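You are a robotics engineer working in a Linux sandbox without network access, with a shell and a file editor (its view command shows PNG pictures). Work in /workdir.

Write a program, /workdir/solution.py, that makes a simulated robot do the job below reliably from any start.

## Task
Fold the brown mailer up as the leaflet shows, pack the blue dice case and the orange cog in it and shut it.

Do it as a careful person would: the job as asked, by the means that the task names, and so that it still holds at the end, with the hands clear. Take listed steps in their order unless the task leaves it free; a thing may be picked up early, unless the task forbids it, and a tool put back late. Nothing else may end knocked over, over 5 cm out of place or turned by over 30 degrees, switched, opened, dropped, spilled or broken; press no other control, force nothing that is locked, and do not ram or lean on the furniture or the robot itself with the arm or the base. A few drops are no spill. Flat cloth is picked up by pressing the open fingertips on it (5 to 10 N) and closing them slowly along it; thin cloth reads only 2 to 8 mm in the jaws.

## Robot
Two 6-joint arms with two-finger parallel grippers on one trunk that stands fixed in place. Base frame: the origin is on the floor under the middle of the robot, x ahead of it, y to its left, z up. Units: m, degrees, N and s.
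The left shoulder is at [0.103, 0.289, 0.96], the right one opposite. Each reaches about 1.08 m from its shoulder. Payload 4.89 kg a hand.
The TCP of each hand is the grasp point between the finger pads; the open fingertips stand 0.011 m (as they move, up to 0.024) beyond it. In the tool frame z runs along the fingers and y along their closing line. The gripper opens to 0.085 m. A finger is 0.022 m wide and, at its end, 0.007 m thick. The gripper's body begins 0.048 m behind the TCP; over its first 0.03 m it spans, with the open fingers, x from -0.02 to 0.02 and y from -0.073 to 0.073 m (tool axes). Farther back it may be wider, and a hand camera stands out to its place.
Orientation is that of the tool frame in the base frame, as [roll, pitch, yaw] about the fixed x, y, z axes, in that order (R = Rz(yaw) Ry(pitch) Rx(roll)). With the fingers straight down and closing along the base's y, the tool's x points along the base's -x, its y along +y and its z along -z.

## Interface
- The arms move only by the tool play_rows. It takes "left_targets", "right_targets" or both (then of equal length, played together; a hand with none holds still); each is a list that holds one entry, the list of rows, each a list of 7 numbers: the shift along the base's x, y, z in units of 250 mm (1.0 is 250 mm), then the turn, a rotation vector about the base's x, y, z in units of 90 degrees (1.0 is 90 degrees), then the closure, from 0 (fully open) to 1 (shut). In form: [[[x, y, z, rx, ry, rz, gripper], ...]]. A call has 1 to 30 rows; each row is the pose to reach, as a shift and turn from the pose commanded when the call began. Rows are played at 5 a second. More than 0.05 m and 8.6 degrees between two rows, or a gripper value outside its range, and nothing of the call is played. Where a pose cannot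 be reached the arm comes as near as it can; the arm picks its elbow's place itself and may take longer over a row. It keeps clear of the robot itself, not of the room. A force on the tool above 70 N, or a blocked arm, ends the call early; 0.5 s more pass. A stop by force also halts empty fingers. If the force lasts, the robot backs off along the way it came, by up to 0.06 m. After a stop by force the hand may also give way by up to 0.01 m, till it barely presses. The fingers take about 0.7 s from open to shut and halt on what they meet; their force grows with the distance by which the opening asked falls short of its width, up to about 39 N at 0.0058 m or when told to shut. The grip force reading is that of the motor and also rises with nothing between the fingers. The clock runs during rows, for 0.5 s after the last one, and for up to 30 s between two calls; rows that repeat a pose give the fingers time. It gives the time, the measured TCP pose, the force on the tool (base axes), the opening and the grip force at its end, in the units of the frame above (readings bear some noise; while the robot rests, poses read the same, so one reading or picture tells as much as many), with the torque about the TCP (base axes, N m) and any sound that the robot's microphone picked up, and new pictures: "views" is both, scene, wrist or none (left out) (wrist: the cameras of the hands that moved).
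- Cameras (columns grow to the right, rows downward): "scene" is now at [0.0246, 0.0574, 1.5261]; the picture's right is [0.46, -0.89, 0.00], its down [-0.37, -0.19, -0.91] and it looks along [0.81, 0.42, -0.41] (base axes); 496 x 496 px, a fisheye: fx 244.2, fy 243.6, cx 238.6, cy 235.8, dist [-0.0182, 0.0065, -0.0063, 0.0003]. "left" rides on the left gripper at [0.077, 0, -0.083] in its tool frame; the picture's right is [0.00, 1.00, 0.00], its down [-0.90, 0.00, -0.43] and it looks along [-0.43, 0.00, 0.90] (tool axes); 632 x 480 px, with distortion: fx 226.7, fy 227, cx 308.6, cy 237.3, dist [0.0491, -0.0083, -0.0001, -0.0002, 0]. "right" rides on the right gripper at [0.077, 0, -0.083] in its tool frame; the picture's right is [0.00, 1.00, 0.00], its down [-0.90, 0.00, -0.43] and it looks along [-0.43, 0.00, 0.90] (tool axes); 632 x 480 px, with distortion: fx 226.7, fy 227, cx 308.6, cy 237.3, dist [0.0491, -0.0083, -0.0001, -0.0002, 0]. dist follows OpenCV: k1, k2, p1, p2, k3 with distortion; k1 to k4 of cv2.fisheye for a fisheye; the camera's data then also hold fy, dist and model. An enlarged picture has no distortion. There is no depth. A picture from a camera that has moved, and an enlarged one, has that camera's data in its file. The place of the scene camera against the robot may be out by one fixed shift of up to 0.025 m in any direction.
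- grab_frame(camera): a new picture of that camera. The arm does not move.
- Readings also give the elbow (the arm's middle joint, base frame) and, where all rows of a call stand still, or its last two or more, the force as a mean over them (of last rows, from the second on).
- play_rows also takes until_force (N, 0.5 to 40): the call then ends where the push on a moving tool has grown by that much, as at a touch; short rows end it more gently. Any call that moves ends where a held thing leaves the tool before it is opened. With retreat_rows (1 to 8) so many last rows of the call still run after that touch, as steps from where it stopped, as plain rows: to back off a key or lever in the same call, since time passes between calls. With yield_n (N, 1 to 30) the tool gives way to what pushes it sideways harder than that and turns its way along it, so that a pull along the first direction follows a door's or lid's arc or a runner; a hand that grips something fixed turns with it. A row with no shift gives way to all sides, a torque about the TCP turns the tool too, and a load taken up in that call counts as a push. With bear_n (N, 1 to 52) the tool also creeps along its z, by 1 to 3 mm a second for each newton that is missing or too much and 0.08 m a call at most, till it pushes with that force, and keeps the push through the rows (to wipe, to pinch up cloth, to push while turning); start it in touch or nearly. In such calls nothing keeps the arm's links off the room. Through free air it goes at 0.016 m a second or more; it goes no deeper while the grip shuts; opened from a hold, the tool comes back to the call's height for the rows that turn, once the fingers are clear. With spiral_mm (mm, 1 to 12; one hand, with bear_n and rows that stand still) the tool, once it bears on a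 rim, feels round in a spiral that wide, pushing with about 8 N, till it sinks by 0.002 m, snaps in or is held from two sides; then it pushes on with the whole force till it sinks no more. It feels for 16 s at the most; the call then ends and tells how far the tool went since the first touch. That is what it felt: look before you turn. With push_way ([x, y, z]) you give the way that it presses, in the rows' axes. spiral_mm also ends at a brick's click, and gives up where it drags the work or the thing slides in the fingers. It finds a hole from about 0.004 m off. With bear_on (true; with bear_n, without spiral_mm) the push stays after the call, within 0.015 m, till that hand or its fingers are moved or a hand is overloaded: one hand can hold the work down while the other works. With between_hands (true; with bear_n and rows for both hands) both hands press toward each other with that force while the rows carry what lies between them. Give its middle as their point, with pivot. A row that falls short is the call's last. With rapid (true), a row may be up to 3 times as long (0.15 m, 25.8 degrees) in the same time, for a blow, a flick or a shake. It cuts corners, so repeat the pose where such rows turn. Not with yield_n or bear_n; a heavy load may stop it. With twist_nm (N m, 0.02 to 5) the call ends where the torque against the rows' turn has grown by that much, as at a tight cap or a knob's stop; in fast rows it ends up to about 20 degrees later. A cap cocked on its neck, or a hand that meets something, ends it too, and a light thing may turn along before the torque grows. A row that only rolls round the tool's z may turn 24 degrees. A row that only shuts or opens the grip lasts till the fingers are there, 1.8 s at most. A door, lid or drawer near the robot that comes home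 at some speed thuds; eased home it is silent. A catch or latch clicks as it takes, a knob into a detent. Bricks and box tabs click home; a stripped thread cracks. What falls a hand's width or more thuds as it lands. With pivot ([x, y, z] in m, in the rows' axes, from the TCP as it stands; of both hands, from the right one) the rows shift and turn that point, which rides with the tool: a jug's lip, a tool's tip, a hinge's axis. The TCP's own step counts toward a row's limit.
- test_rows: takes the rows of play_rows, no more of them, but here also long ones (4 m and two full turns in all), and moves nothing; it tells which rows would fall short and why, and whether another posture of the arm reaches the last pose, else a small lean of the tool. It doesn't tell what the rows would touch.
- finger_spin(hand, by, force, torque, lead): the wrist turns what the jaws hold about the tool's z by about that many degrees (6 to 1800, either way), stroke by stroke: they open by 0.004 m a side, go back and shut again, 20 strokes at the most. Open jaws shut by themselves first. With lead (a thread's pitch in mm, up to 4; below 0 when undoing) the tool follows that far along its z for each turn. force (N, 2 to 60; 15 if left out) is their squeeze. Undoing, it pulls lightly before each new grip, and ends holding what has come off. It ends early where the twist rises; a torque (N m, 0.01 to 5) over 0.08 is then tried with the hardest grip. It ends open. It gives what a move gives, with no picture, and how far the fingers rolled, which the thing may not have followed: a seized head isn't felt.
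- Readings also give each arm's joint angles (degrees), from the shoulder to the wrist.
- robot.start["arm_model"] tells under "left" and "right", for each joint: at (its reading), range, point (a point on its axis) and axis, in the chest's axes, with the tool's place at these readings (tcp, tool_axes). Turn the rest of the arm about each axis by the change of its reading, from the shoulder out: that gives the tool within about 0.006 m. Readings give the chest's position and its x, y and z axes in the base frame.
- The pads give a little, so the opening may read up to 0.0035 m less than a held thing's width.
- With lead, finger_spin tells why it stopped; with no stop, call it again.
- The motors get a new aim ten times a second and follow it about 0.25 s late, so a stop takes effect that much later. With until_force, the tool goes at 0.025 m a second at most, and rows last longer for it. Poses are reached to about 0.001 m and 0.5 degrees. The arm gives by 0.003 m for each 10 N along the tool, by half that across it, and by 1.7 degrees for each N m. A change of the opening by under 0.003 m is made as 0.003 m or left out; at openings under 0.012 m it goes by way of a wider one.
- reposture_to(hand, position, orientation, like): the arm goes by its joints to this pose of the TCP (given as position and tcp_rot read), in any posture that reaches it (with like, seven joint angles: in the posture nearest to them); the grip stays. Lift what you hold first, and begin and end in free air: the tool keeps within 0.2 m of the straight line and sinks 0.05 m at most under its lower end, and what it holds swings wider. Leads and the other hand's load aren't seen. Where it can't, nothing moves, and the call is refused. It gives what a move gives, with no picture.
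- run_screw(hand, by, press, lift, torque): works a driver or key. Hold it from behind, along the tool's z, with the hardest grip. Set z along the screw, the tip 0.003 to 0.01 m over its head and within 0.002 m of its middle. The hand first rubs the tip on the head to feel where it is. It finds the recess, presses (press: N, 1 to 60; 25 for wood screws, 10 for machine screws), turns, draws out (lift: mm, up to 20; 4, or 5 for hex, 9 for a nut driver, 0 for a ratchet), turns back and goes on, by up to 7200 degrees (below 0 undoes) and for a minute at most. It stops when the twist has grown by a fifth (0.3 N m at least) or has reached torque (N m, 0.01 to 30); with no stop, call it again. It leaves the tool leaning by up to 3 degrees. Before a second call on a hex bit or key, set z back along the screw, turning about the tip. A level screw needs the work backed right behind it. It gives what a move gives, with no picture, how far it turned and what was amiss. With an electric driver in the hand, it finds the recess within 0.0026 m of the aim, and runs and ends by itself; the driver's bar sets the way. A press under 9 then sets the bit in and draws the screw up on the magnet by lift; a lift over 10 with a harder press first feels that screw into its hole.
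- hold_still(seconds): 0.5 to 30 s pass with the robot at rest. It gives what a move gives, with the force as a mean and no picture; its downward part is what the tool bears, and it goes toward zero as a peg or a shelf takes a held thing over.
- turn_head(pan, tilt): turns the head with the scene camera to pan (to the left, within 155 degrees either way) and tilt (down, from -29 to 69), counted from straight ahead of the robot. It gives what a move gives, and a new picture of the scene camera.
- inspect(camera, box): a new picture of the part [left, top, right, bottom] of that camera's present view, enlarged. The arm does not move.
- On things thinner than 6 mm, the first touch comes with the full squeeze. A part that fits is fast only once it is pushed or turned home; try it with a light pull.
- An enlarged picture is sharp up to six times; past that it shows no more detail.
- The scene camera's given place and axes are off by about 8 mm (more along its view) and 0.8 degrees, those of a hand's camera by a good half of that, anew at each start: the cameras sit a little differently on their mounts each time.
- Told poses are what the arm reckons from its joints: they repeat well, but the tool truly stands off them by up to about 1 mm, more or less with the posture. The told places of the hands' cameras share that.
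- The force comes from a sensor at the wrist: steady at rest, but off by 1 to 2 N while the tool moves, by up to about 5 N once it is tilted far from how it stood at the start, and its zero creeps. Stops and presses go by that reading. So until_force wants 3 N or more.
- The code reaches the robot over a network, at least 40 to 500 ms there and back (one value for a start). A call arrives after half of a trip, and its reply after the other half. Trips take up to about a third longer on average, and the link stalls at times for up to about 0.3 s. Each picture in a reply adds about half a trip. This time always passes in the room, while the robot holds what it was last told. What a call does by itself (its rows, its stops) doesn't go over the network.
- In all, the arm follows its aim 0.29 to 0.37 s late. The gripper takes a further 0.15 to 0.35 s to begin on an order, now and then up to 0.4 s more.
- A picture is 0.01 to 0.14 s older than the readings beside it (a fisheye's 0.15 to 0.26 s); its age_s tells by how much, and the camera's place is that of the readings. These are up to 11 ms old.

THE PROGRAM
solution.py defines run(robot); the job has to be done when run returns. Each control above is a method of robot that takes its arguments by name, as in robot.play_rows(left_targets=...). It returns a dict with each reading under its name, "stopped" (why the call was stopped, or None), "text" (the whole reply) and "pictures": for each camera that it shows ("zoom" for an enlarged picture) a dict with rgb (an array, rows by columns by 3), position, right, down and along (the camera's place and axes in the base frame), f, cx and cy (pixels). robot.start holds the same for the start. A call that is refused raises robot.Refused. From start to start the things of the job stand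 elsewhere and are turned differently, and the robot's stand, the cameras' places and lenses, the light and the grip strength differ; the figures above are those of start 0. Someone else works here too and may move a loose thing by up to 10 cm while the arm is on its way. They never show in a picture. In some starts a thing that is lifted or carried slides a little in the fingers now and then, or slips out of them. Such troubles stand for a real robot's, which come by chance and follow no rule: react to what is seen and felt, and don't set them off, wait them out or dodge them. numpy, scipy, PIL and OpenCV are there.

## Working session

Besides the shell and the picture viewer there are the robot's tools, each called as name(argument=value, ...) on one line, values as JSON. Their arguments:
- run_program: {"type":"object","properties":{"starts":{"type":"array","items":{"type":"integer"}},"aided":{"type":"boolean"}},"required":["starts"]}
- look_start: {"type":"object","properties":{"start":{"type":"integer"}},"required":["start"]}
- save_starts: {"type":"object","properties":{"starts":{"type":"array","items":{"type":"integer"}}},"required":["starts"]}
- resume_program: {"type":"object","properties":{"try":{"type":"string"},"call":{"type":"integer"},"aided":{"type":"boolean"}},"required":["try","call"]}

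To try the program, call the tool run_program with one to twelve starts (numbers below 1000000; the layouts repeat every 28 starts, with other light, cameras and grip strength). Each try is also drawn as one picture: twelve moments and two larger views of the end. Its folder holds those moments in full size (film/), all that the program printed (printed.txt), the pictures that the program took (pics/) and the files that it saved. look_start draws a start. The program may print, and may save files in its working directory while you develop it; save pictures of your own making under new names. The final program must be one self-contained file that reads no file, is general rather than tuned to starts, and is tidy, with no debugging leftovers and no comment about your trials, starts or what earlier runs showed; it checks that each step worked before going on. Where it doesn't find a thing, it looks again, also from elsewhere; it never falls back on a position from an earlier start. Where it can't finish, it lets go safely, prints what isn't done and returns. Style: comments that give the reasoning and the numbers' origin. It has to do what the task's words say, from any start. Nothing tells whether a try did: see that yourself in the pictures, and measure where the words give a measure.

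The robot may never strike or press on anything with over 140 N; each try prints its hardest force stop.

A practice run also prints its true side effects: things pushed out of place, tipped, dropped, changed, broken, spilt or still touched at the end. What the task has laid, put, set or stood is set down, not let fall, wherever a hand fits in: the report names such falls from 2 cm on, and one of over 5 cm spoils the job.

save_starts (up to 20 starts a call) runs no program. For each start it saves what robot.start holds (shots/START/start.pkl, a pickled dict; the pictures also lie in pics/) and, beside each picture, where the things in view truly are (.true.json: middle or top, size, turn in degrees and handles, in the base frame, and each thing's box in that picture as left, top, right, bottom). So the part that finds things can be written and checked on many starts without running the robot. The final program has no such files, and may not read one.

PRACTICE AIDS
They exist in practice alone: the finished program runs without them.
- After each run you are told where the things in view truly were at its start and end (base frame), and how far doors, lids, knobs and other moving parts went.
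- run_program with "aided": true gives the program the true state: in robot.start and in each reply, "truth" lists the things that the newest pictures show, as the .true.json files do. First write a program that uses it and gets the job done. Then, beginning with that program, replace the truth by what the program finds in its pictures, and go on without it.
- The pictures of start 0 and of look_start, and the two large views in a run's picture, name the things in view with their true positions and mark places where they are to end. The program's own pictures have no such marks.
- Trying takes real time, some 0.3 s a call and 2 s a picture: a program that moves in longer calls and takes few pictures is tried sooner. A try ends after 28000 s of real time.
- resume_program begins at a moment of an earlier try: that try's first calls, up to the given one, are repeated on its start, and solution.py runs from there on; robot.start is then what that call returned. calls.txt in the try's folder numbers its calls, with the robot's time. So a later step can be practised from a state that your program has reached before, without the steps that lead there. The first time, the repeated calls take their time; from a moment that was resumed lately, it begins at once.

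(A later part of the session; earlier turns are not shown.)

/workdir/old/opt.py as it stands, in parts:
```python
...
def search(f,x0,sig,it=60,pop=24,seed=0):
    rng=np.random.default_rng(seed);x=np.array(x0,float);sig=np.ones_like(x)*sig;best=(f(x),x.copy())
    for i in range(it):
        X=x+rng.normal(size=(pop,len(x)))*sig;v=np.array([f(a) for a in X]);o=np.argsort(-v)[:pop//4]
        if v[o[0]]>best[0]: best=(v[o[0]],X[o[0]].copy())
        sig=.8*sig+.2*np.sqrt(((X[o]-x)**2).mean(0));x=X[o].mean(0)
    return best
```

```bash
cd /workdir; ls runs/032_start5; cut -c1-260 runs/032_start5/log.txt
```

```text
calls.txt
film
film.png
log.txt
pics
printed.txt
solution.py
== survey () after call 1 STATE [[450.0, 0.0, 740.0, 0.0, 0.0, -1.570796], [450.0, 0.0, 740.0, 0.0, 0.0, -1.570796], [0.0, 0.0, 0.0, 0.0, 0.0, 0.0]]
2 stand_aside:570 t=4  | l [-459.6, -0.5, 289.8] F[0.2, 0.2, -0.7] w85.1 | r [459.8, -0.2, 289.9] F[1.3, -0.3, -0.3] w85.1
   pic 3 inspect scene
  > find_table ([433.3, 0.0, 740.0], np.float64(-89.6))
  > search_mailer ([629.6, -46.8, 740.0], np.float64(-89.6))
4 look_down:636 t=7  | r [0.1, -55.9, 330.0] F[0.7, 0.1, -0.1] w0.0
   pic 6 grab_frame right
  > search_mailer ([641.5, -34.7, 740.0], np.float64(-89.6))
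  > fit_mailer ([643.2, -33.8, 740.0], np.float64(-90.3))
  > find_table ([463.0, 0.0, 740.0], np.float64(-90.0))
   pic 7 inspect scene
  > search_mailer ([631.1, -45.7, 740.0], np.float64(-90.3))
  > fit_mailer ([632.4, -45.9, 736.1], np.float64(-90.1))
  > calibrate_head (True, [-10.8, -12.2, -3.9], [-0.45, 0.42, 0.2])
8 stand_aside:570 t=12  | l [-492.7, -195.6, 290.0] F[-0.8, 0.4, 0.2] w85.1 | r [427.3, -191.6, 289.6] F[-0.2, 0.4, -0.7] w0.0
== clear_space () after call 8 STATE [[643.19, -33.75, 740.0, 0.0, 0.0, -1.576012], [463.0, 0.0, 740.0, 0.0, 0.0, -1.570796], [-16.37, -20.33, 0.66, -0.007904, 0.007416, 0.003575]]
   pic 9 inspect scene
  > fit_mailer ([643.3, -33.8, 740.0], np.float64(-90.3))
  > locate moved ([0.1, 0.1, 0.0], np.float64(-0.0))
     #  mailer[-1.0, -1.0, 1.0]/0 case[260.0, 165.0, 9.0]/-88 cog[-268.0, 180.0, 8.0]/-119
   pic 10 inspect scene
  > find_thing ('the blue dice case', ([807.4, -296.5, 740.0], np.float64(0.0)), [([0.807, -0.295, 0.749], -178.0, 0)])
   pic 11 inspect scene
  > find_thing ('the orange cog', ([828.5, 232.1, 740.0], np.float64(-45.0)), [([0.825, 0.233, 0.748], 151.0, 0)])
   pic 12 inspect scene
  > find_thing ('the blue dice case', ([807.4, -296.5, 740.0], np.float64(0.0)), [([0.807, -0.295, 0.749], -178.0, 0)])
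13 pick:718 t=17  | r [261.8, 155.3, 75.0] F[0.6, 0.3, 0.4] w85.1
   pic 15 grab_frame right
  > find_thing ('the blue dice case', ([807.8, -296.0, 740.0], np.float64(0.0)), [([0.807, -0.295, 0.749], -178.0, 0)])
16 pick:727 t=20  | r [261.0, 165.5, 37.1] F[0.8, 0.5, -0.5] w85.1
17 pick:728 t=22  | r [261.5, 165.7, 7.0] F[0.8, 0.4, -0.8] w85.1
18 pick:729 t=24  | r [261.5, 166.1, 6.8] F[-0.1, 0.3, -1.1] w39.9
19 clear_space:773 t=27  | r [411.5, 51.8, 18.6] F[0.5, 0.4, -0.7] w39.9
   ! ["stopped in row 7 (right hand): the force on the tool changed by as much as was asked; the commanded pose now lies on the row's line, as far along as the tool got"]
20 set_down:749 t=29 touch | r [411.1, 52.1, 6.7] F[0.3, 0.4, 0.0] w39.9
21 let_go:738 t=31  | r [411.3, 52.2, 6.8] F[1.0, 0.1, -0.5] w85.1
22 let_go:739 t=32  | r [411.4, 51.6, 96.9] F[0.8, 0.6, -1.4] w85.1
23 stand_aside:570 t=35  | r [427.5, -191.5, 289.3] F[0.8, -0.1, 0.0] w85.1
   pic 24 inspect scene
  > fit_mailer ([643.3, -33.8, 740.0], np.float64(-90.3))
  > locate moved ([-0.0, -0.0, 0.0], np.float64(-0.0))
     #  mailer[-1.0, -1.0, 1.0]/0 case[411.0, 53.0, 9.0]/-90 cog[-268.0, 180.0, 8.0]/-119
   pic 25 inspect scene
  > find_thing ('the blue dice case', ([694.0, -446.4, 740.0], np.float64(0.0)), [([0.694, -0.445, 0.749], -180.0, 0)])
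   pic 26 inspect scene
  > find_thing ('the orange cog', ([828.5, 232.1, 740.0], np.float64(-45.0)), [([0.825, 0.233, 0.748], 151.0, 0)])
   pic 27 inspect scene
  > find_thing ('the orange cog', ([828.5, 232.1, 740.0], np.float64(-45.0)), [([0.825, 0.233, 0.748], 151.0, 0)])
28 pick:718 t=40  | l [-266.4, 173.7, 74.6] F[-0.2, 0.9, -0.3] w85.1
   pic 30 grab_frame left
  > find_thing ('the orange cog', ([823.4, 237.3, 740.0], np.float64(-45.0)), [([0.825, 0.233, 0.748], 151.0, 0)])
31 pick:727 t=42  | l [-271.9, 179.1, 37.5] F[-0.0, 0.9, -0.1] w85.1
32 pick:728 t=44  | l [-271.8, 178.8, 7.4] F[-0.6, 1.0, 0.3] w85.1
33 pick:729 t=46  | l [-271.8, 178.7, 7.1] F[-0.6, -0.3, -0.9] w50.4
34 clear_space:773 t=50  | l [-479.0, 46.5, 19.2] F[-1.3, 1.1, 0.0] w50.4
   ! ["stopped in row 7 (left hand): the force on the tool changed by as much as was asked; the commanded pose now lies on the row's line, as far along as the tool got"]
35 set_down:749 t=52 touch | l [-478.8, 47.6, 7.2] F[-0.3, 0.6, 0.9] w50.4
36 let_go:738 t=53  | l [-478.8, 46.6, 6.9] F[-0.8, 0.9, 0.6] w85.1
37 let_go:739 t=55  | l [-478.9, 47.2, 98.0] F[-0.8, 1.3, 0.1] w85.1
38 stand_aside:570 t=57  | l [-492.4, -196.6, 290.1] F[0.4, 0.1, -0.3] w85.1
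   pic 39 inspect scene
  > fit_mailer ([643.4, -33.9, 740.0], np.float64(-90.3))
  > locate moved ([0.1, 0.1, 0.0], np.float64(0.0))
     #  mailer[-1.0, -1.0, 1.0]/0 case[411.0, 53.0, 9.0]/-90 cog[-478.0, 50.0, 8.0]/-117
   pic 40 inspect scene
  > find_thing ('the blue dice case', ([694.0, -446.4, 740.0], np.float64(0.0)), [([0.694, -0.445, 0.749], -180.0, 0)])
   pic 41 inspect scene
  > find_thing ('the orange cog', ([699.7, 442.8, 740.0], np.float64(0.0)), [([0.696, 0.444, 0.748], 153.0, 0)])
== square_up () after call 41 STATE [[643.37, -33.9, 740.0, 0.0, 0.0, -1.576018], [463.0, 0.0, 740.0, 0.0, 0.0, -1.570796], [-16.37, -20.33, 0.66, -0.007904, 0.007416, 0.003575]]
   ! ['every row is in reach']
43 turn_once:857 t=62  | l [-162.0, -84.2, 60.1] F[-0.3, 0.4, 0.6] w0.0 | r [161.8, 83.5, 59.5] F[0.2, -0.2, 0.2] w0.0
   pic 44 inspect scene
  > fit_mailer ([643.4, -33.7, 740.0], np.float64(-90.4))
  > locate moved ([-0.2, 0.1, 0.0], np.float64(-0.1))
     #  mailer[-1.0, -1.0, 1.0]/0 case[411.0, 53.0, 9.0]/-90 cog[-478.0, 49.0, 8.0]/-117
45 slide_blank:820 t=64  | l [-162.8, -83.6, 9.1] F[-0.3, 1.0, 0.8] w0.0 | r [162.3, 83.2, 8.8] F[0.5, 0.3, -0.6] w0.0
   ! ["stopped in row 6 (left hand): the force on the tool changed by as much as was asked; the commanded pose now lies on the row's line, as far along as the tool got"]
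46 slide_blank:823 t=66 touch | l [-162.6, -83.8, -0.9] F[0.5, 0.7, 0.8] w0.0
   ! ["stopped in row 5 (right hand): the force on the tool changed by as much as was asked; the commanded pose now lies on the row's line, as far along as the tool got"]
47 slide_blank:823 t=68 touch | r [162.2, 83.3, -0.4] F[0.2, 0.5, 0.2] w0.0
48 slide_blank:832 t=70  | l [-145.3, -66.9, -0.9] F[-3.2, -3.6, 3.9] w0.0 | r [145.9, 66.3, -0.6] F[4.0, 2.2, 2.5] w0.0
49 slide_blank:833 t=71  | l [-178.3, -91.7, -1.1] F[-0.2, 1.3, 3.7] w0.0 | r [112.4, 42.5, -0.7] F[4.0, 1.7, 2.0] w0.0
50 slide_blank:836 t=73  | l [-153.4, -74.9, 60.2] F[0.4, 0.4, -0.2] w0.0 | r [153.6, 73.9, 59.9] F[-0.4, 0.3, -1.1] w0.0
51 stand_aside:570 t=76  | l [-459.5, -169.5, 289.5] F[0.2, 0.6, 0.0] w0.0 | r [460.1, -169.2, 289.4] F[0.9, 0.3, -0.5] w0.0
   pic 52 inspect scene
  > fit_mailer ([620.5, -1.6, 740.0], np.float64(-90.1))
  > locate moved ([1.6, 1.5, 0.0], np.float64(-0.1))
     #  mailer[-2.0, -2.0, 2.0]/0 case[443.0, 74.0, 9.0]/-90 cog[-446.0, 75.0, 8.0]/-117
53 look_down:636 t=81  | l [-0.4, -15.4, 330.5] F[0.4, 0.6, 0.0] w0.0
   pic 55 grab_frame left
  > search_mailer ([611.0, 4.0, 739.3], np.float64(-90.0))
  > fit_mailer ([608.8, -2.7, 739.3], np.float64(-89.5))
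  > find_table ([448.0, 0.0, 739.3], np.float64(-90.0))
   pic 56 inspect scene
  > search_mailer ([623.0, 0.0, 739.3], np.float64(-90.0))
  > fit_mailer ([620.1, -1.3, 740.1], np.float64(-90.1))
  > calibrate_head (True, [-9.8, -13.6, -3.2], [-0.44, 0.41, 0.14])
57 stand_aside:570 t=87  | l [-459.8, -169.0, 291.1] F[0.5, 0.6, 0.1] w0.0 | r [460.2, -169.2, 290.0] F[0.6, 0.1, -0.9] w0.0
== start_long_walls () after call 57 STATE [[619.0, 0.0, 739.31, 0.0, 0.0, -1.570796], [458.25, 4.04, 739.31, 0.0, 0.0, -1.579122], [-15.04, -20.78, 1.29, -0.007704, 0.007116, 0.002483]]
   pic 58 inspect scene
  > fit_mailer ([619.1, -0.3, 739.3], np.float64(-90.0))
  > locate moved ([0.3, 0.1, 0.0], np.float64(0.0))
     #  mailer[-0.0, -0.0, 3.0]/-0 case[445.0, 75.0, 10.0]/-90 cog[-444.0, 77.0, 9.0]/-117
59 push_to_edge:898 t=90  | l [-154.0, -75.5, 110.0] F[0.1, 1.3, 0.5] w0.0 | r [154.0, 75.2, 109.4] F[1.3, -0.5, -0.1] w0.0
60 slide_blank:820 t=92  | l [-154.0, -75.3, 8.8] F[0.5, 0.4, 0.4] w0.0 | r [154.7, 75.7, 8.8] F[0.5, 0.2, -0.8] w0.0
   ! ["stopped in row 5 (left hand): the force on the tool changed by as much as was asked; the commanded pose now lies on the row's line, as far along as the tool got"]
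61 slide_blank:823 t=94 touch | l [-153.6, -74.7, -0.5] F[0.4, 0.5, 0.7] w0.0
   ! ["stopped in row 5 (right hand): the force on the tool changed by as much as was asked; the commanded pose now lies on the row's line, as far along as the tool got"]
62 slide_blank:823 t=95 touch | r [154.6, 75.3, 0.1] F[1.1, 0.5, 1.2] w0.0
63 slide_blank:832 t=97  | l [-145.7, -67.0, -0.1] F[-2.3, -2.1, 3.3] w0.0 | r [145.6, 66.6, 0.1] F[3.7, 1.8, 1.4] w0.0
64 slide_blank:833 t=99  | l [-149.9, -168.9, -0.2] F[-3.2, 1.7, 3.0] w0.0 | r [142.3, -38.6, 0.0] F[3.5, 2.5, 1.3] w0.0
65 slide_blank:836 t=101  | l [-153.5, -74.7, 60.4] F[0.5, 0.9, 0.1] w0.0 | r [153.8, 74.6, 60.1] F[0.8, -0.1, -1.1] w0.0
66 stand_aside:570 t=104  | l [-455.7, -69.0, 290.8] F[-0.3, 1.4, 0.1] w0.0 | r [463.6, -61.8, 290.9] F[0.7, 0.3, -0.7] w0.0
   pic 67 inspect scene
  > fit_mailer ([515.3, 3.8, 739.3], np.float64(-90.3))
  > locate moved ([-0.3, 0.1, 0.0], np.float64(0.2))
     #  mailer[-0.0, -0.0, 3.0]/0 case[448.0, 181.0, 10.0]/-90 cog[-441.0, 178.0, 9.0]/-117
68 seesaw:947 t=108  | l [-17.8, -110.7, 12.0] F[0.8, 0.5, 1.5] w0.0 | r [130.1, 244.3, 34.3] F[0.8, -0.1, -3.0] w0.0
     #  mailer[-0.0, -0.0, 3.0]/0
70 seesaw:950 t=111  | l [-18.1, -111.0, -8.7] F[1.2, 0.8, 2.2] w0.0
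     # FW=-3 mailer[-0.0, -3.0, 15.0]/0/t13
72 seesaw:951 t=113  | r [60.6, 244.9, 32.1] F[1.8, 0.2, -3.8] w0.0
     # FW=-3 mailer[-0.0, -3.0, 14.0]/0/t13
74 seesaw:952 t=115  | l [-18.2, -111.3, 11.3] F[-0.1, 0.8, 1.1] w0.0
     # FW=-2 mailer[-0.0, -3.0, 13.0]/0/t11
76 seesaw:953 t=117  | l [-45.5, 11.7, 44.8] F[1.4, 0.3, 1.2] w0.0
     # FW=-2 mailer[-0.0, -3.0, 13.0]/0/t11
78 seesaw:954 t=120  | l [-45.1, 12.5, 10.9] F[0.8, 1.1, 2.8] w0.0
     # BW=6 FW=-2 L=4 mailer[-1.0, -2.0, 7.0]/0/t5
80 seesaw:955 t=122  | l [-45.6, 12.8, 2.9] F[-2.9, -2.1, 29.1] w0.0
     # BW=11 FW=-2 L=8 mailer[-1.0, -2.0, 2.0]/1
82 seesaw:956 t=126  | r [60.1, 100.9, 191.5] F[1.2, 1.2, -2.7] w0.0
     # BW=72 FW=-2 L=11 TF=2 mailer[-1.0, -2.0, 2.0]/1
   pic 84 inspect scene
85 seesaw:958 t=130  | r [190.7, 150.7, 169.6] F[0.8, -0.2, -1.9] w0.0
     # BW=32 FW=-2 mailer[-1.0, -2.0, 2.0]/1
  > seesaw True
87 start_long_walls:971 t=134  | r [40.0, -133.4, -26.2] F[1.1, 0.2, -0.7] w0.0
     # BW=32 FW=-2 mailer[-1.0, -2.0, 2.0]/1
89 start_long_walls:973 t=138  | r [40.4, -112.6, 7.0] F[2.4, -3.4, -4.5] w0.0
     # BW=32 FW=30 mailer[-1.0, -0.0, 2.0]/1
91 start_long_walls:974 t=141  | r [39.6, -40.1, 41.6] F[0.7, -3.8, -2.1] w0.0
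     # BW=32 FW=119 mailer[-1.0, -0.0, 2.0]/1
93 start_long_walls:976 t=144  | r [149.7, -130.4, 109.3] F[1.2, 0.1, -2.7] w0.0
     # BW=32 FW=60 mailer[-1.0, -0.0, 2.0]/1
95 start_long_walls:978 t=147  | l [-200.7, -7.0, 112.4] F[0.6, 0.5, 0.1] w0.0
     # FW=60 mailer[-1.0, -1.0, 3.0]/1
   pic 97 inspect scene
  > fit_mailer ([514.7, 4.6, 739.3], np.float64(-88.6))
  > locate moved ([-0.8, -0.6, 0.0], np.float64(1.8))
     # FW=60 mailer[-0.0, -1.0, 3.0]/-0 case[454.0, 168.0, 10.0]/-91 cog[-435.0, 192.0, 9.0]/-118
== set_long_walls () after call 97 STATE [[514.68, 4.64, 739.31, 0.0, 0.0, -1.545868], [458.25, 4.04, 739.31, 0.0, 0.0, -1.579122], [-15.04, -20.78, 1.29, -0.007704, 0.007116, 0.002483]]
98 set_long_walls:1005 t=152  | l [-179.7, 0.2, 12.4] F[0.6, 1.1, 0.8] w70.0
     # BW=32 FW=60 mailer[-0.0, -1.0, 3.0]/-0
100 set_long_walls:1006 t=155  | l [-178.9, 0.4, 3.6] F[4.6, -4.7, 33.1] w77.3
     # BW=31 FW=60 mailer[-0.0, -1.0, 3.0]/-0
103 set_long_walls:1010 t=163  | r [30.7, -74.2, 148.7] F[1.4, 0.6, 0.3] w0.0
     # BW=129 FW=60 L=7 TF=1 mailer[-0.0, -1.0, 3.0]/-0
105 set_long_walls:1012 t=167  | r [0.0, 36.6, 40.5] F[-0.6, 1.4, 1.1] w0.0
     # BW=123 FW=60 TF=1 mailer[-0.0, -1.0, 3.0]/-0
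107 set_long_walls:1014 t=169  | r [0.1, 26.6, 33.3] F[-1.4, 4.8, 2.8] w0.0
     # BW=138 FW=60 LBE=-4 RBE=-4 mailer[-0.0, -1.0, 3.0]/-0
109 crease_wall:990 t=173  | r [0.0, 19.9, 25.5] F[3.6, 6.8, 26.3] w0.0
     # BW=150 FW=60 LBE=-32 RBE=-32 mailer[-0.0, -2.0, 2.0]/-0
111 crease_wall:998 t=176  | r [-0.0, 17.0, 19.9] F[2.2, 3.8, 21.9] w0.0
     # BW=159 FW=57 LBE=-61 RBE=-61 mailer[-0.0, -2.0, 2.0]/-0
  > crease_wall 14.8
114 set_long_walls:1017 t=184  | r [0.3, 112.1, 262.9] F[0.7, -0.0, -1.6] w0.0
     # BW=97 FW=51 L=2 LBE=-40 RBE=-40 TF=1 mailer[-0.0, -2.0, 3.0]/-0
116 set_long_walls:1023 t=189  | r [0.8, -120.6, 33.9] F[0.6, 0.1, -1.3] w0.0
     # BW=97 FW=51 L=2 LBE=-40 mailer[-0.0, -2.0, 3.0]/-0
118 set_long_walls:1025 t=192  | r [-0.3, -26.5, 33.4] F[1.5, -3.1, 4.3] w0.0
     # BW=97 FW=138 L=2 LBE=-40 LFE=-3 RFE=-3 mailer[-0.0, -1.0, 2.0]/-0
120 crease_wall:990 t=196  | r [-1.0, -15.3, 23.0] F[2.1, -4.6, 24.9] w0.0
     # BW=96 FW=152 L=2 LBE=-40 LFE=-38 RBE=-40 RFE=-38 mailer[-1.0, 2.0, 2.0]/1
122 crease_wall:998 t=199  | r [-0.9, -13.0, 18.7] F[1.6, 0.7, 22.6] w0.0
     # BW=96 FW=159 L=2 LBE=-40 LFE=-65 RBE=-40 RFE=-65 mailer[-1.0, 2.0, 2.0]/1
  > crease_wall 19.4
125 set_long_walls:1027 t=208  | r [230.4, -59.7, 149.9] F[0.3, -0.0, -1.2] w0.0
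     # BW=96 FW=95 LBE=-40 LFE=-39 RFE=-39 mailer[-1.0, 2.0, 3.0]/1
   ! ['stopped in row 3 (left hand): the held thing left the tool; the commanded pose is now the measured one']
128 set_long_walls:1029 t=211  | l [-229.5, -30.4, 149.8] F[0.7, 1.0, 0.7] w70.7
     # LBE=-40 LFE=-39 RBE=-40 RFE=-39 mailer[-1.0, 2.0, 2.0]/1
== fold_ears () after call 129 STATE [[514.68, 4.64, 739.31, 0.0, 0.0, -1.545868], [458.25, 4.04, 739.31, 0.0, 0.0, -1.579122], [-15.04, -20.78, 1.29, -0.007704, 0.007116, 0.002483]]
   pic 130 inspect scene
  > fit_mailer ([517.5, 5.9, 739.3], np.float64(-87.9))
  > locate moved ([-1.2, 2.9, 0.0], np.float64(0.6))
     # LBE=-40 LFE=-39 RBE=-40 RFE=-39 mailer[-0.0, -1.0, 2.0]/-0 case[457.0, 160.0, 10.0]/-92 cog[-431.0, 194.0, 9.0]/-119
131 pinch_front_wall:1040 t=215  | l [-38.1, -54.3, 9.3] F[0.1, 1.2, 1.2] w13.6
132 pinch_front_wall:1042 t=217  | l [-38.2, -54.3, 9.6] F[0.3, 0.9, 0.9] w2.8
133 hold:1051 t=219  | l [-35.6, 5.2, 9.5] F[-0.7, -0.4, 1.6] w2.8
     # BW=92 FW=90 LBE=-40 LFE=-39 RBE=-40 RFE=-39 mailer[5.0, 57.0, 3.0]/-2
135 hold:1053 t=221  | l [-38.0, -54.2, 9.4] F[-2.0, -5.6, 22.2] w2.8
     # BW=92 FW=90 LBE=-40 LFE=-39 RBE=-40 RFE=-39 mailer[0.0, -0.0, 3.0]/0
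   pic 137 inspect scene
  > fit_mailer ([575.7, 3.3, 739.3], np.float64(-90.3))
  > locate moved ([-0.2, 0.5, 0.0], np.float64(0.1))
     # BW=92 FW=90 LBE=-40 LFE=-39 RBE=-40 RFE=-39 mailer[0.0, -1.0, 3.0]/0 case[448.0, 121.0, 10.0]/-90 cog[-441.0, 118.0, 9.0]/-117
138 fold_ear:1100 t=228  | r [90.2, 97.0, 18.6] F[1.0, -0.7, -2.2] w0.0
     # BW=92 FW=90 LBE=-40 LFE=-39 RBE=-40 mailer[0.0, -1.0, 3.0]/0
141 fold_ear:1101 t=238  | r [61.8, 36.3, 15.8] F[2.1, -0.1, -2.3] w0.0
     # BW=82 FW=90 LFE=-39 RBE=164 RFE=-39 mailer[0.0, -1.0, 3.0]/0
143 fold_ear:1103 t=240  | r [65.4, 24.5, 15.3] F[1.5, 0.3, -2.6] w0.0
     # BW=82 FW=90 LFE=-39 RBE=145 RFE=-39 mailer[0.0, -1.0, 3.0]/0
145 fold_ear:1104 t=244  | r [163.0, 29.2, 77.9] F[1.1, 0.3, -2.5] w0.0
     # BW=82 FW=90 LBE=-40 LFE=-39 RBE=93 RFE=-39 mailer[0.0, -1.0, 3.0]/0
147 fold_ear:1100 t=248  | r [90.0, -94.3, 33.2] F[1.2, -0.1, -1.2] w0.0
     # BW=82 FW=90 LBE=-40 LFE=-39 RBE=93 RFE=-39 mailer[0.0, -1.0, 3.0]/0
149 fold_ear:1101 t=255  | r [63.1, -29.9, 33.4] F[1.8, 1.2, -0.7] w0.0
     # BW=82 FW=90 LFE=-39 RBE=93 RFE=161 mailer[0.0, 0.0, 3.0]/0
151 fold_ear:1103 t=258  | r [65.3, -19.0, 33.5] F[1.6, 0.2, -1.7] w0.0
     # BW=82 FW=90 LFE=-39 RBE=93 RFE=145 mailer[0.0, 0.0, 3.0]/0
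153 fold_ear:1104 t=260  | r [165.0, -27.0, 93.0] F[0.9, 0.1, -1.2] w0.0
     # BW=82 FW=90 LBE=-40 LFE=-39 RBE=93 RFE=90 mailer[0.0, 0.0, 3.0]/0
155 pinch_front_wall:1040 t=266  | r [38.6, -53.6, 9.4] F[1.1, 0.1, -0.7] w14.0
156 pinch_front_wall:1042 t=268  | r [37.9, -53.5, 9.5] F[2.5, -0.6, -0.1] w2.8
157 hold:1053 t=270  | r [37.8, -53.4, 9.4] F[4.3, -4.0, 22.2] w2.8
     # BW=82 FW=90 LBE=-40 LFE=-39 RBE=93 RFE=90 mailer[0.0, 0.0, 3.0]/0
159 release:1062 t=275  | l [-231.1, -52.6, 150.1] F[0.5, 0.6, 0.9] w30.1
   pic 160 inspect scene
  > fit_mailer ([577.0, 2.6, 739.3], np.float64(-89.8))
  > locate moved ([0.7, 1.3, 0.0], np.float64(0.5))
     # BW=82 FW=90 LFE=-39 RBE=93 RFE=90 mailer[-0.0, -1.0, 3.0]/-0 case[448.0, 116.0, 10.0]/-90 cog[-441.0, 120.0, 9.0]/-117
162 fold_ear:1100 t=284  | l [-89.1, 96.7, 17.8] F[2.1, 0.3, 0.7] w0.0
     # BW=82 FW=90 LBE=-40 RBE=93 RFE=90 mailer[-0.0, -1.0, 3.0]/-0
165 fold_ear:1101 t=294  | l [-60.8, 35.2, 14.3] F[-1.1, 0.9, 0.8] w0.0
     # BW=84 FW=90 LBE=163 LFE=-39 RBE=93 RFE=90 mailer[-0.0, 0.0, 3.0]/-0
167 fold_ear:1103 t=296  | l [-63.9, 24.0, 13.7] F[-1.6, 0.7, 0.9] w0.0
     # BW=84 FW=90 LBE=146 LFE=-39 RBE=93 RFE=90 mailer[-0.0, 0.0, 3.0]/-0
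169 fold_ear:1104 t=300  | l [-162.5, 28.2, 76.6] F[1.6, 1.6, 0.9] w0.0
     # BW=84 FW=90 LBE=93 LFE=-39 RBE=93 RFE=90 mailer[-0.0, 0.0, 3.0]/-0
171 fold_ear:1100 t=305  | l [-89.7, -95.1, 32.8] F[0.6, 1.4, 0.5] w0.0
     # BW=84 FW=90 LBE=93 LFE=-39 RBE=93 RFE=90 mailer[-0.0, 0.0, 3.0]/-0
173 fold_ear:1101 t=311  | l [-62.0, -31.0, 32.9] F[-0.3, 2.0, 0.6] w0.0
     # BW=84 FW=90 LBE=93 LFE=164 RBE=93 RFE=90 mailer[-0.0, 0.0, 3.0]/-0
175 fold_ear:1103 t=314  | l [-65.1, -20.1, 31.9] F[-0.2, 0.7, 0.5] w0.0
     # BW=84 FW=90 LBE=93 LFE=147 RBE=93 RFE=90 mailer[-0.0, 0.0, 3.0]/-0
177 fold_ear:1104 t=316  | l [-165.7, -28.2, 93.0] F[0.1, -0.0, 0.1] w0.0
     # BW=84 FW=90 LBE=93 LFE=92 RBE=93 RFE=90 mailer[-0.0, 0.0, 3.0]/-0
== fold_side ('left',) after call 178 STATE [[576.95, 2.6, 739.31, 0.0, 0.0, -1.568094], [458.25, 4.04, 739.31, 0.0, 0.0, -1.579122], [-15.04, -20.78, 1.29, -0.007704, 0.007116, 0.002483]]
   pic 179 inspect scene
  > fit_mailer ([578.7, 2.8, 739.3], np.float64(-90.2))
  > locate moved ([-0.2, 1.8, 0.0], np.float64(-0.3))
     # BW=84 FW=90 LBE=93 LFE=92 RBE=93 RFE=90 mailer[-0.0, -2.0, 3.0]/0 case[447.0, 117.0, 10.0]/-90 cog[-442.0, 116.0, 9.0]/-117
180 get_under_strip:1144 t=320  | l [-247.8, -36.0, 8.6] F[1.4, 0.6, 1.2] w0.0
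     # BW=84 FW=90 LBE=93 LFE=92 RBE=93 RFE=90 mailer[-0.0, -2.0, 3.0]/0
182 get_under_strip:1145 t=322  | r [38.1, -43.8, 51.8] F[1.2, -0.8, -1.3] w2.8
     # BW=84 FW=92 LBE=93 LFE=92 RBE=93 RFE=90 mailer[1.0, 3.0, 24.0]/0/t23
184 get_under_strip:1148 t=324  | l [-210.9, -36.5, 8.2] F[1.3, 1.0, 2.6] w0.0
     # BW=84 FW=92 LBE=93 LFE=92 LOW=1 RBE=93 RFE=90 mailer[1.0, 3.0, 24.0]/0/t23
186 get_under_strip:1149 t=326  | r [38.2, -56.4, 9.0] F[2.5, 1.2, 5.5] w3.2 | l [-209.3, -35.9, 12.8] F[-0.0, 0.2, 0.9] w0.0
     # BW=84 FW=90 LBE=93 LFE=92 LIW=5 LOW=11 LWT=6 RBE=93 RFE=90 mailer[2.0, -2.0, 3.0]/-1
188 get_under_strip:1152 t=329  | r [38.2, -56.3, 9.0] F[4.5, -1.9, 19.7] w3.2
     # BW=84 FW=90 LBE=93 LFE=92 LIW=6 LOW=11 LWT=6 RBE=93 RFE=90 mailer[2.0, -2.0, 3.0]/-1
  > get_under_strip True
   pic 190 inspect scene
  > fit_mailer None
191 stand_aside:570 t=333  | l [-456.5, -130.4, 290.5] F[-0.0, 1.3, -0.2] w0.0
   pic 192 inspect scene
  > search_mailer ([578.7, -1.2, 739.3], np.float64(-90.2))
  > fit_mailer ([579.2, 2.6, 739.3], np.float64(-91.2))
  > locate moved ([0.2, 0.4, 0.0], np.float64(-1.0))
     # BW=84 FW=90 LBE=93 LFE=92 LOW=3 RBE=93 RFE=90 mailer[2.0, -2.0, 3.0]/0 case[445.0, 124.0, 10.0]/-89 cog[-444.0, 108.0, 9.0]/-116
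194 roll_strip:1179 t=342  | l [-85.9, -10.2, 116.5] F[0.4, 0.7, 0.5] w0.0
     # BW=84 FW=90 LBE=93 LFE=92 LOW=3 RBE=93 RFE=90 mailer[2.0, -2.0, 3.0]/0
196 roll_strip:1181 t=347  | l [-78.8, -9.8, 24.1] F[-0.2, 0.3, 0.9] w34.7
     # BW=84 FW=90 LBE=93 LFE=92 LOW=3 RBE=93 RFE=90 mailer[2.0, -2.0, 3.0]/0
198 roll_strip:1185 t=352  | l [-91.5, -10.3, 8.9] F[-0.3, 0.5, 0.7] w10.9
     # BW=84 FW=90 LBE=93 LFE=91 LOW=3 RBE=93 RFE=90 mailer[2.0, -2.0, 3.0]/0
200 roll_strip:1189 t=355  | l [-88.9, -10.0, 79.3] F[-0.1, 0.2, 0.3] w30.1
     # BW=84 FW=90 LBE=93 LFE=91 LOW=3 RBE=93 RFE=90 mailer[1.0, -2.0, 3.0]/0
202 roll_strip:1193 t=357  | l [-230.1, -40.2, 149.8] F[0.3, 0.8, 0.3] w30.1
     # BW=84 FW=90 LBE=93 LFE=91 RBE=93 RFE=90 mailer[1.0, -2.0, 3.0]/0
  > roll_strip False
204 let_go:738 t=360  | l [-229.9, -39.8, 149.5] F[-0.1, 1.3, 0.2] w42.0
205 let_go:739 t=361  | l [-229.6, -40.8, 209.2] F[0.4, 0.7, 0.4] w42.0
206 let_go:738 t=363  | r [38.7, -54.6, 2.9] F[2.3, 1.3, 9.4] w16.8
207 let_go:739 t=364  | r [39.4, -57.2, 59.2] F[1.5, -0.3, -1.4] w14.7
208 stand_aside:570 t=368  | l [-454.6, -138.5, 290.1] F[0.8, 1.0, -0.1] w42.0 | r [465.6, -120.8, 280.7] F[1.2, 0.1, -1.1] w14.7
```

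View /workdir/runs/032_start5/film.png

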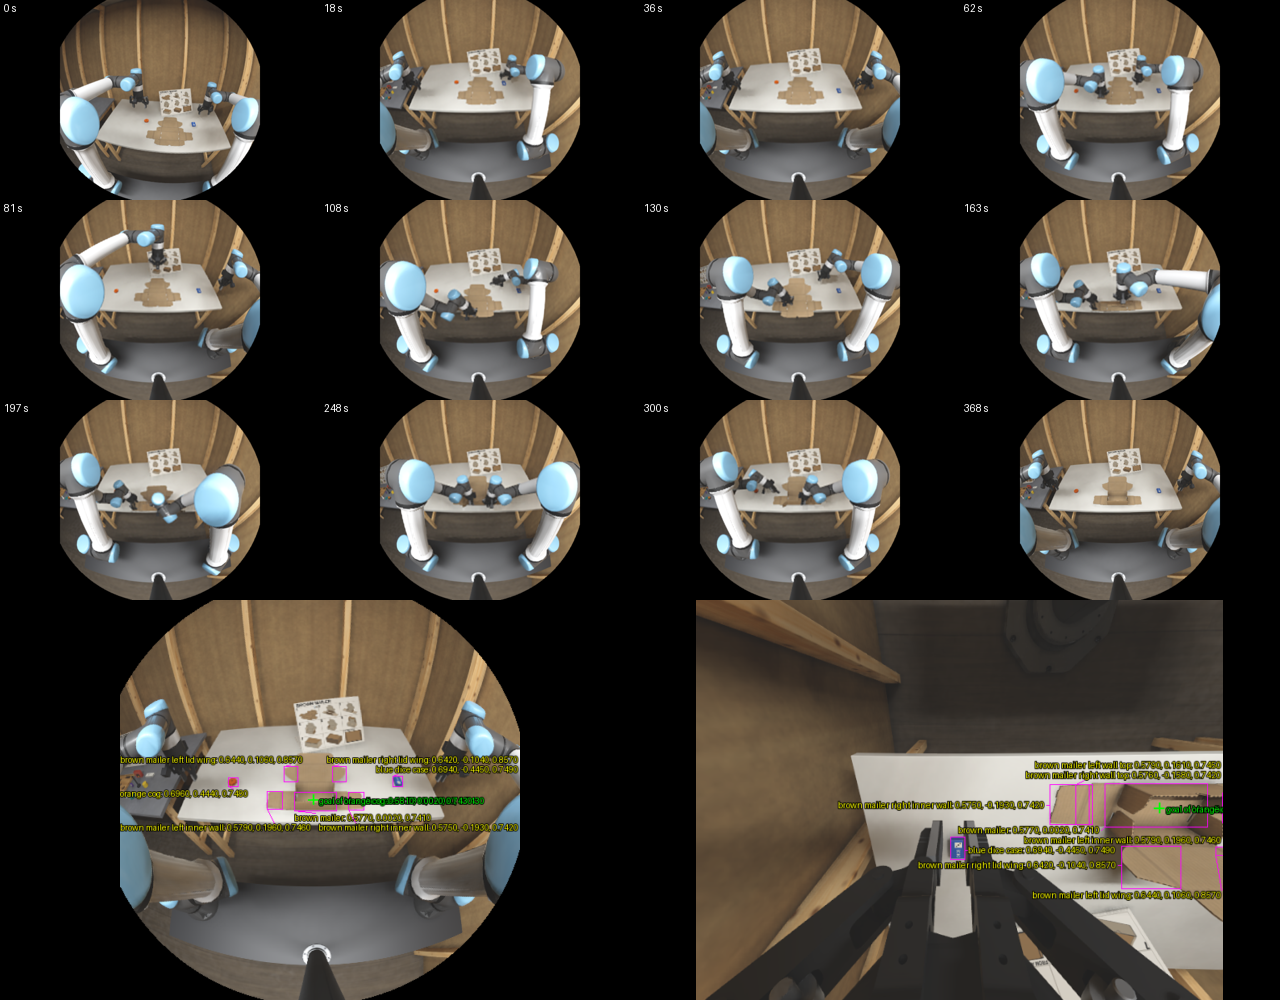

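```bash
cd /workdir; cp -r src old/src_032; cat > lg.py <<'E'
#!/usr/bin/env python3
# lg.py RUN [from-regex [to-regex]] [-g regex]
import sys,re,glob
a=sys.argv[1:];g=None
if '-g' in a: i=a.index('-g');g=a[i+1];a=a[:i]+a[i+2:]
d=sorted(glob.glob(f'runs/*{a[0]}'))[-1];on=len(a)<2 or a[1]=='';last=None
for l in open(d+'/log.txt'):
    l=l.rstrip()
    if not on and re.search(a[1],l): on=True
    elif on and len(a)>2 and re.search(a[2],l): break
    if not on: continue
    if re.match(r'\d+ stand_aside|   pic|  > search',l) or 'as much as was asked' in l or 'every row is in' in l: continue
    if g and not re.search(g,l): continue
    l=re.sub(r'np.float64\((.*?)\)',r'\1',l);l=re.sub(r' STATE.*','',l);l=l.replace(', ',',');l=re.sub(r'\.0(?=\D)','',l);l=re.sub(r' t=\d+ +',' ',l)
    if l.startswith('     #'):
        now=dict(re.findall(r'(\w+)=(-?\d+)',l));rest=re.sub(r'\w+=-?\d+ ','',l[6:]).strip()
        ch={k:v for k,v in now.items() if (last or {}).get(k)!=v};last={**(last or {}),**now}
        l='   # '+' '.join(f'{k}={v}' for k,v in ch.items())+' '+rest.replace('mailer','m')
    print(l[:230])
E
chmod +x lg.py; ./lg.py 032_start1 'square_up'
```

```text
== square_up () after call 41
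43 turn_once:857 | l [165.7,-80.1,60.4] F[-0.1,-0.2,0.3] w0 | r [-165.8,80,60.2] F[0.3,-0.1,-0.1] w0.0
  > fit_mailer ([575.3,9,740],132.1)
  > locate moved ([0,-0,0],-0)
   #  m[3,-5,1]/1 case[-346,299,9]/47 cog[309,-306,8]/-78
45 slide_blank:820 | l [165.6,-79.8,9.3] F[0.3,-0.1,0.4] w0 | r [-165.9,80.1,8.8] F[0.2,-0.1,0] w0.0
46 slide_blank:823 touch | l [165.6,-79.8,-0.5] F[0.1,0.3,1.2] w0.0
47 slide_blank:823 touch | r [-165.5,80,0.4] F[-0.1,-0,1] w0.0
48 slide_blank:832 | l [150.5,-64,-0.4] F[6.5,-4.9,3.5] w0 | r [-150.7,63.8,0.1] F[-6.4,3.9,2.5] w0.0
49 slide_blank:833 | l [170.7,107.8,-0.4] F[4.9,-0.7,4.5] w0 | r [-125.8,-25.6,0.4] F[-4.8,-0.7,1.9] w0.0
50 slide_blank:836 | l [156.9,-70.5,60.1] F[0.5,-0.2,0.2] w0 | r [-157,71.7,59.4] F[0.1,0.2,-0.2] w0.0
  > fit_mailer ([528.7,-7.1,740],177.7)
  > locate moved ([1.1,5.2,0],-1.6)
   #  m[-1,-5,2]/0 case[-74,438,9]/1 cog[-48,-452,8]/-124
54 turn_once:857 | l [-159.7,-73.9,60] F[-0.1,0.1,0.6] w0 | r [160.2,73.9,60.4] F[-0.2,-0.2,0.5] w0.0
  > fit_mailer ([528.4,-6.7,740],177.7)
  > locate moved ([0.3,-0.3,0],-0)
   #  m[-1,-5,2]/0 case[-74,439,9]/1 cog[-49,-452,8]/-124
56 slide_blank:820 | l [-159.9,-74.3,9.1] F[-0.1,-0,0.8] w0 | r [159.9,74.3,8.6] F[-0.1,-0.2,0.7] w0.0
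57 slide_blank:823 touch | l [-160,-74.3,-0.3] F[0.2,-0.1,1.4] w0.0
58 slide_blank:823 touch | r [160,74.2,-0] F[0.1,-0.5,0.3] w0.0
59 slide_blank:832 | l [-150.6,-63.7,-0.4] F[-6.7,-3.1,1.2] w0 | r [150.7,64.2,-0] F[7.4,5,5] w0.0
60 slide_blank:833 | l [81.3,-151.5,-0.4] F[-1.6,-1.2,3.3] w0 | r [-51.7,142.9,2.5] F[3,3,9.3] w0.0
61 slide_blank:836 | l [-157.2,-71,59.9] F[0,-0.2,0.4] w0 | r [156.8,70.9,59.6] F[-0.3,-0.3,-0.5] w0.0
  > fit_mailer ([517,-9.2,740],-89.8)
  > locate moved ([7.4,3.2,0],0.8)
   #  m[-4,1,2]/1 case[439,67,9]/-91 cog[-452,79,8]/144
64 look_down:636 | l [0.8,-16.5,330] F[-0.3,-0,0.8] w0.0
  > fit_mailer ([516.7,-8.8,739.8],-89.8)
  > find_table ([358.4,0,739.8],-90.6)
  > fit_mailer ([517,-8.8,740.1],-89.9)
  > calibrate_head (True,[-9.1,10.3,-0.9],[0.54,-0.37,0.96])
== start_long_walls () after call 68
  > fit_mailer ([513.7,-1.9,739.8],-90.6)
  > locate moved ([0.2,-0.2,0],0)
   #  m[3,4,2]/2 case[445,76,9]/-90 cog[-446,76,8]/145
70 push_to_edge:898 | l [-154.6,-76,110.2] F[0.1,0.2,0.2] w0 | r [154.6,75.2,110.2] F[-0.1,-0.5,0] w0.0
71 slide_blank:820 | l [-154.2,-75.1,9.1] F[0,-0.2,0.3] w0 | r [154.7,75.4,8.6] F[-0,0.1,0] w0.0
72 slide_blank:823 touch | l [-154.2,-75.2,-0.3] F[0.2,0.2,0.8] w0.0
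73 slide_blank:823 touch | r [154.9,75.4,0.3] F[-0.1,0.3,0.9] w0.0
74 slide_blank:832 | l [-145.7,-66.6,-0.3] F[-2.6,-2.1,4.6] w0 | r [145.5,66.4,0.3] F[1.6,1.7,2.8] w0.0
75 slide_blank:833 | l [-155.2,-164.8,-0.3] F[-0.9,1.3,3.7] w0 | r [137.2,-36.7,0.3] F[1.8,2.9,3.4] w0.0
76 slide_blank:836 | l [-153.9,-74.4,60.1] F[-0.2,-0.2,0.3] w0 | r [153.6,74.5,60.1] F[0.1,0.1,-0.4] w0.0
  > fit_mailer ([409.1,13.4,739.8],-92.9)
  > locate moved ([-5.4,-3.6,0],-1.5)
   #  m[5,4,2]/2 case[452,199,9]/-88 cog[-439,164,8]/147
79 push_to_edge:898 | l [-155.4,-76.3,110] F[-0.5,-0,0.7] w0 | r [154.9,74.7,109.8] F[0.3,0.2,0.4] w0.0
80 slide_blank:820 | l [-154.5,-75.3,8.9] F[0.1,0.1,0.3] w0 | r [154.4,74.9,8.9] F[0.1,0.4,0] w0.0
81 slide_blank:823 | l [-154.6,-75.2,-8.8] F[0.1,-0.2,0.6] w0.0
82 slide_blank:823 touch | r [154.5,74.8,0.2] F[0.3,0.2,1.3] w0.0
83 slide_blank:832 | l [-145,-66.3,1.7] F[0,-0.3,0] w0 | r [145.6,67.3,0.1] F[1.6,1.7,2.9] w0.0
84 slide_blank:833 | l [-138.2,-65.7,1.9] F[-0.5,-0.2,0.2] w0 | r [148.2,73.6,-0] F[-0.8,-1.2,3.3] w0.0
85 slide_blank:836 | l [-153.7,-74.8,59.6] F[0.1,-0.2,-0.1] w0 | r [153.4,75.4,59.7] F[-0.4,0.5,0.1] w0.0
  > fit_mailer ([406.8,17.9,739.8],-94.3)
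  > locate moved ([-9.8,-6.1,0],-2.9)
   #  m[6,4,2]/1 case[451,213,9]/-87 cog[-438,156,8]/148
88 push_to_edge:898 | l [-155,-75.7,110.4] F[-0.3,-0.2,0.8] w0 | r [154.7,75.9,109.9] F[-0.3,0.4,-0.2] w0.0
89 slide_blank:820 | l [-154.6,-75.4,9.7] F[-0,0.1,0.5] w0 | r [153.9,76.4,9.1] F[-0,0.3,-0.3] w0.0
90 slide_blank:823 | l [-154.4,-75.2,-8.5] F[0.5,0.1,0.7] w0.0
91 slide_blank:823 touch | r [154,76.1,0.2] F[-0,0.3,1.3] w0.0
92 slide_blank:832 | l [-144.5,-66,1.5] F[0,-2.7,-0.2] w0 | r [146.3,66.5,0.2] F[2.7,1,3.1] w0.0
93 slide_blank:833 | l [-132.1,-66,1.7] F[-0.1,0.1,0.5] w0 | r [151.5,78.7,0.1] F[-0.3,-2.3,4] w0.0
94 slide_blank:836 | l [-153.8,-74.5,60.5] F[0.3,0.1,0.2] w0 | r [154,74.4,60.3] F[-0.2,0.2,-0.1] w0.0
96 let_go:738 | l [-452.3,25.9,290.2] F[0.1,-0.1,0.1] w11.9
97 let_go:739 | l [-452.4,26.1,350.5] F[0.3,0.1,0.3] w11.9
98 let_go:738 | r [467.2,48.5,289.8] F[-0.3,-0,-0.5] w11.9
99 let_go:739 | r [467.3,48.8,349.8] F[-0.2,-0,-0.4] w11.9
```

```bash
cd /workdir; ./lg.py 032_start0 '' 'fold_ears' -g '==|>|slide_blank:83[23]|crease|#|!'
```

```text
== survey () after call 1
  > find_table ([502.9,0,740],-89.2)
  > fit_mailer ([764.8,131.4,740],17.7)
  > find_table ([560.2,0,740],-89.9)
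  > fit_mailer ([736.9,133.3,716.5],18)
  > calibrate_head (True,[-27.9,1.8,-23.5],[-0.51,1.16,0.36])
== clear_space () after call 8
  > fit_mailer ([764.6,131.7,740],17.7)
  > locate moved ([-0.1,0.3,0],0)
   #  m[1,-0,1]/0 case[-10,-392,9]/-170 cog[174,275,8]/13
  > find_thing ('the blue dice case',([873.4,-242.8,740],26.7),[([0.874,-0.245,0.749],-152,0)])
  > find_thing ('the orange cog',([846.4,445.5,740],-89.9),[([0.847,0.447,0.748],31,0)])
  > find_thing ('the blue dice case',([873.8,-242.6,740],26.7),[([0.874,-0.245,0.749],-152,0)])
  > find_thing ('the blue dice case',([878.3,-243.6,740],28.6),[([0.874,-0.245,0.749],-152,0)])
  > fit_mailer ([764.5,131.4,740],17.7)
  > locate moved ([-0.2,-0.2,0],-0)
   #  m[2,0,1]/0 case[-152,-557,9]/162 cog[175,276,8]/13
  > find_thing ('the blue dice case',([789.1,-442.6,740],0.1),[([0.789,-0.445,0.749],180,0)])
  > find_thing ('the orange cog',([846.4,445.5,740],-89.9),[([0.847,0.447,0.748],31,0)])
== square_up () after call 26
  > fit_mailer ([764.7,131.4,740],17.7)
  > locate moved ([0.1,-0,0],-0)
   #  m[1,0,1]/0 case[-152,-557,9]/162 cog[174,276,8]/13
33 slide_blank:832 | l [150.8,64.1,0.7] F[6.5,3.3,0.3] w0 | r [-150.5,-64,-0.1] F[-6.1,-5.3,5.3] w0.0
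34 slide_blank:833 | l [90.9,-98.9,0.8] F[6.3,2.6,1.9] w0 | r [-232.4,-130.6,-0.1] F[-5.2,-3.7,5.8] w0.0
  > fit_mailer ([731.2,0.9,740],1.2)
  > locate moved ([-1,0.6,0],1.1)
   #  m[1,0,2]/-0 case[48,-447,9]/179 cog[125,444,8]/30
  > fit_mailer ([731.2,0.8,740],1.1)
  > locate moved ([-0,-0.1,0],-0.1)
   #  m[1,0,2]/-0 case[49,-447,9]/179 cog[125,444,8]/30
44 slide_blank:832 | l [-150.7,63.6,0.5] F[-8.2,5.5,3.8] w0 | r [151.3,-65,-0.2] F[7.9,-4,0.9] w0.0
45 slide_blank:833 | l [51.1,148.8,0.6] F[0.3,2.9,0.9] w0 | r [-79.5,-148.2,-0.2] F[1,-4.5,2.7] w0.0
  > fit_mailer ([715.9,1.1,740],-90.7)
  > locate moved ([-0.7,-0.2,0],-0.8)
   #  m[0,1,2]/-0 case[445,78,9]/-89 cog[-447,126,8]/122
  > fit_mailer ([716.7,-0,740],-90.6)
  > find_table ([560.2,0,740],-89.9)
  > fit_mailer ([716.6,0.5,739.2],-90.6)
  > calibrate_head (True,[-26.6,1.7,-22.1],[-0.4,1.08,-0.36])
== start_long_walls () after call 53
  > fit_mailer ([716.1,0.2,740],-89.9)
  > locate moved ([0.2,-0.1,0],-0)
   #  m[-1,1,2]/-1 case[445,72,9]/-90 cog[-447,132,8]/121
59 slide_blank:832 | l [-145.8,-66.6,0.4] F[-3.3,-2.4,2.6] w0 | r [146.1,66.4,-0.1] F[3.1,2.9,2.2] w0.0
60 slide_blank:833 | l [-144.4,-167.5,-0.2] F[-1.3,-0.4,-0.3] w0 | r [145.4,-31.5,-0.2] F[3.3,2.9,2.7] w0.0
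  > fit_mailer ([616.4,-2.4,740],-88.5)
  > locate moved ([1.5,-0.4,0],0.6)
   #  m[-1,1,2]/-1 case[447,161,9]/-92 cog[-443,242,8]/119
   #  m[-1,1,2]/-1
   # FW=-3 m[-1,-2,16]/-1/t15
   #  m[-1,-2,16]/-1/t15
   # FW=-2 m[-2,-1,12]/-1/t11
   #  m[-2,-2,12]/-1/t11
   # BW=7 L=5 m[-3,-2,5]/0/t4
   # BW=11 L=8 m[-3,-2,1]/0
   # BW=72 L=11 TF=2 m[-3,-2,1]/0
   # BW=31 m[-3,-2,1]/0
  > seesaw True
   #  m[-3,-2,1]/0
   # FW=32 m[-3,-0,1]/1
   # FW=119 m[-3,-0,1]/1
   # FW=59 m[-3,-0,1]/1
   #  m[-3,-2,2]/1
  > fit_mailer ([613.2,-1.5,740],-86.5)
  > locate moved ([-1,-3.1,0],2)
   #  m[-2,1,2]/-0 case[453,149,9]/-93 cog[-434,260,8]/118
== set_long_walls () after call 93
   # BW=30 m[-2,1,2]/-0
   #  m[-2,1,2]/-0
   # BW=129 L=7 TF=1 m[-2,1,2]/-0
   # BW=124 m[-2,1,2]/-0
   # BW=138 LBE=-3 RBE=-3 m[-2,-0,2]/-1
105 crease_wall:990 | r [0,20.2,26.1] F[1,8.8,24.5] w0.0
   # BW=150 LBE=-30 RBE=-30 m[-2,-0,1]/-1
107 crease_wall:998 | r [0.2,17.5,21.7] F[1.5,5,26.2] w0.0
   # BW=156 LBE=-51 RBE=-51 m[-2,-0,1]/-1
109 crease_wall:998 | r [-0,15.5,16.5] F[0.4,2.4,19.2] w0.0
   # BW=162 FW=50 L=-1 LBE=-75 RBE=-75 m[-2,-0,1]/-1
  > crease_wall 19.4
   # BW=98 L=2 LBE=-41 RBE=-41 m[-2,-0,2]/-1
   #  m[-2,-0,2]/-1
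   # FW=136 LFE=-2 RFE=-2 m[-3,1,2]/-0
118 crease_wall:990 | r [-0.5,-14.7,22.1] F[2.5,-4.2,23.9] w0.0
   # BW=97 FW=150 LFE=-31 RFE=-31 m[-3,6,1]/1
120 crease_wall:998 | r [-0.2,-13.1,19.8] F[3.4,-0.5,24.1] w0.0
   # FW=154 LFE=-46 RFE=-46 m[-3,6,1]/1
122 crease_wall:998 | r [-0.2,-12.6,17.7] F[2.7,1.6,22.8] w0.0
   # FW=158 LFE=-60 RFE=-60 m[-3,6,1]/1
  > crease_wall 19.9
   # FW=94 LFE=-36 RFE=-36 m[-3,6,2]/1
   ! ['stopped in row 4 (left hand): the held thing left the tool; the commanded pose is now the measured one']
   #  m[-4,5,2]/1
```

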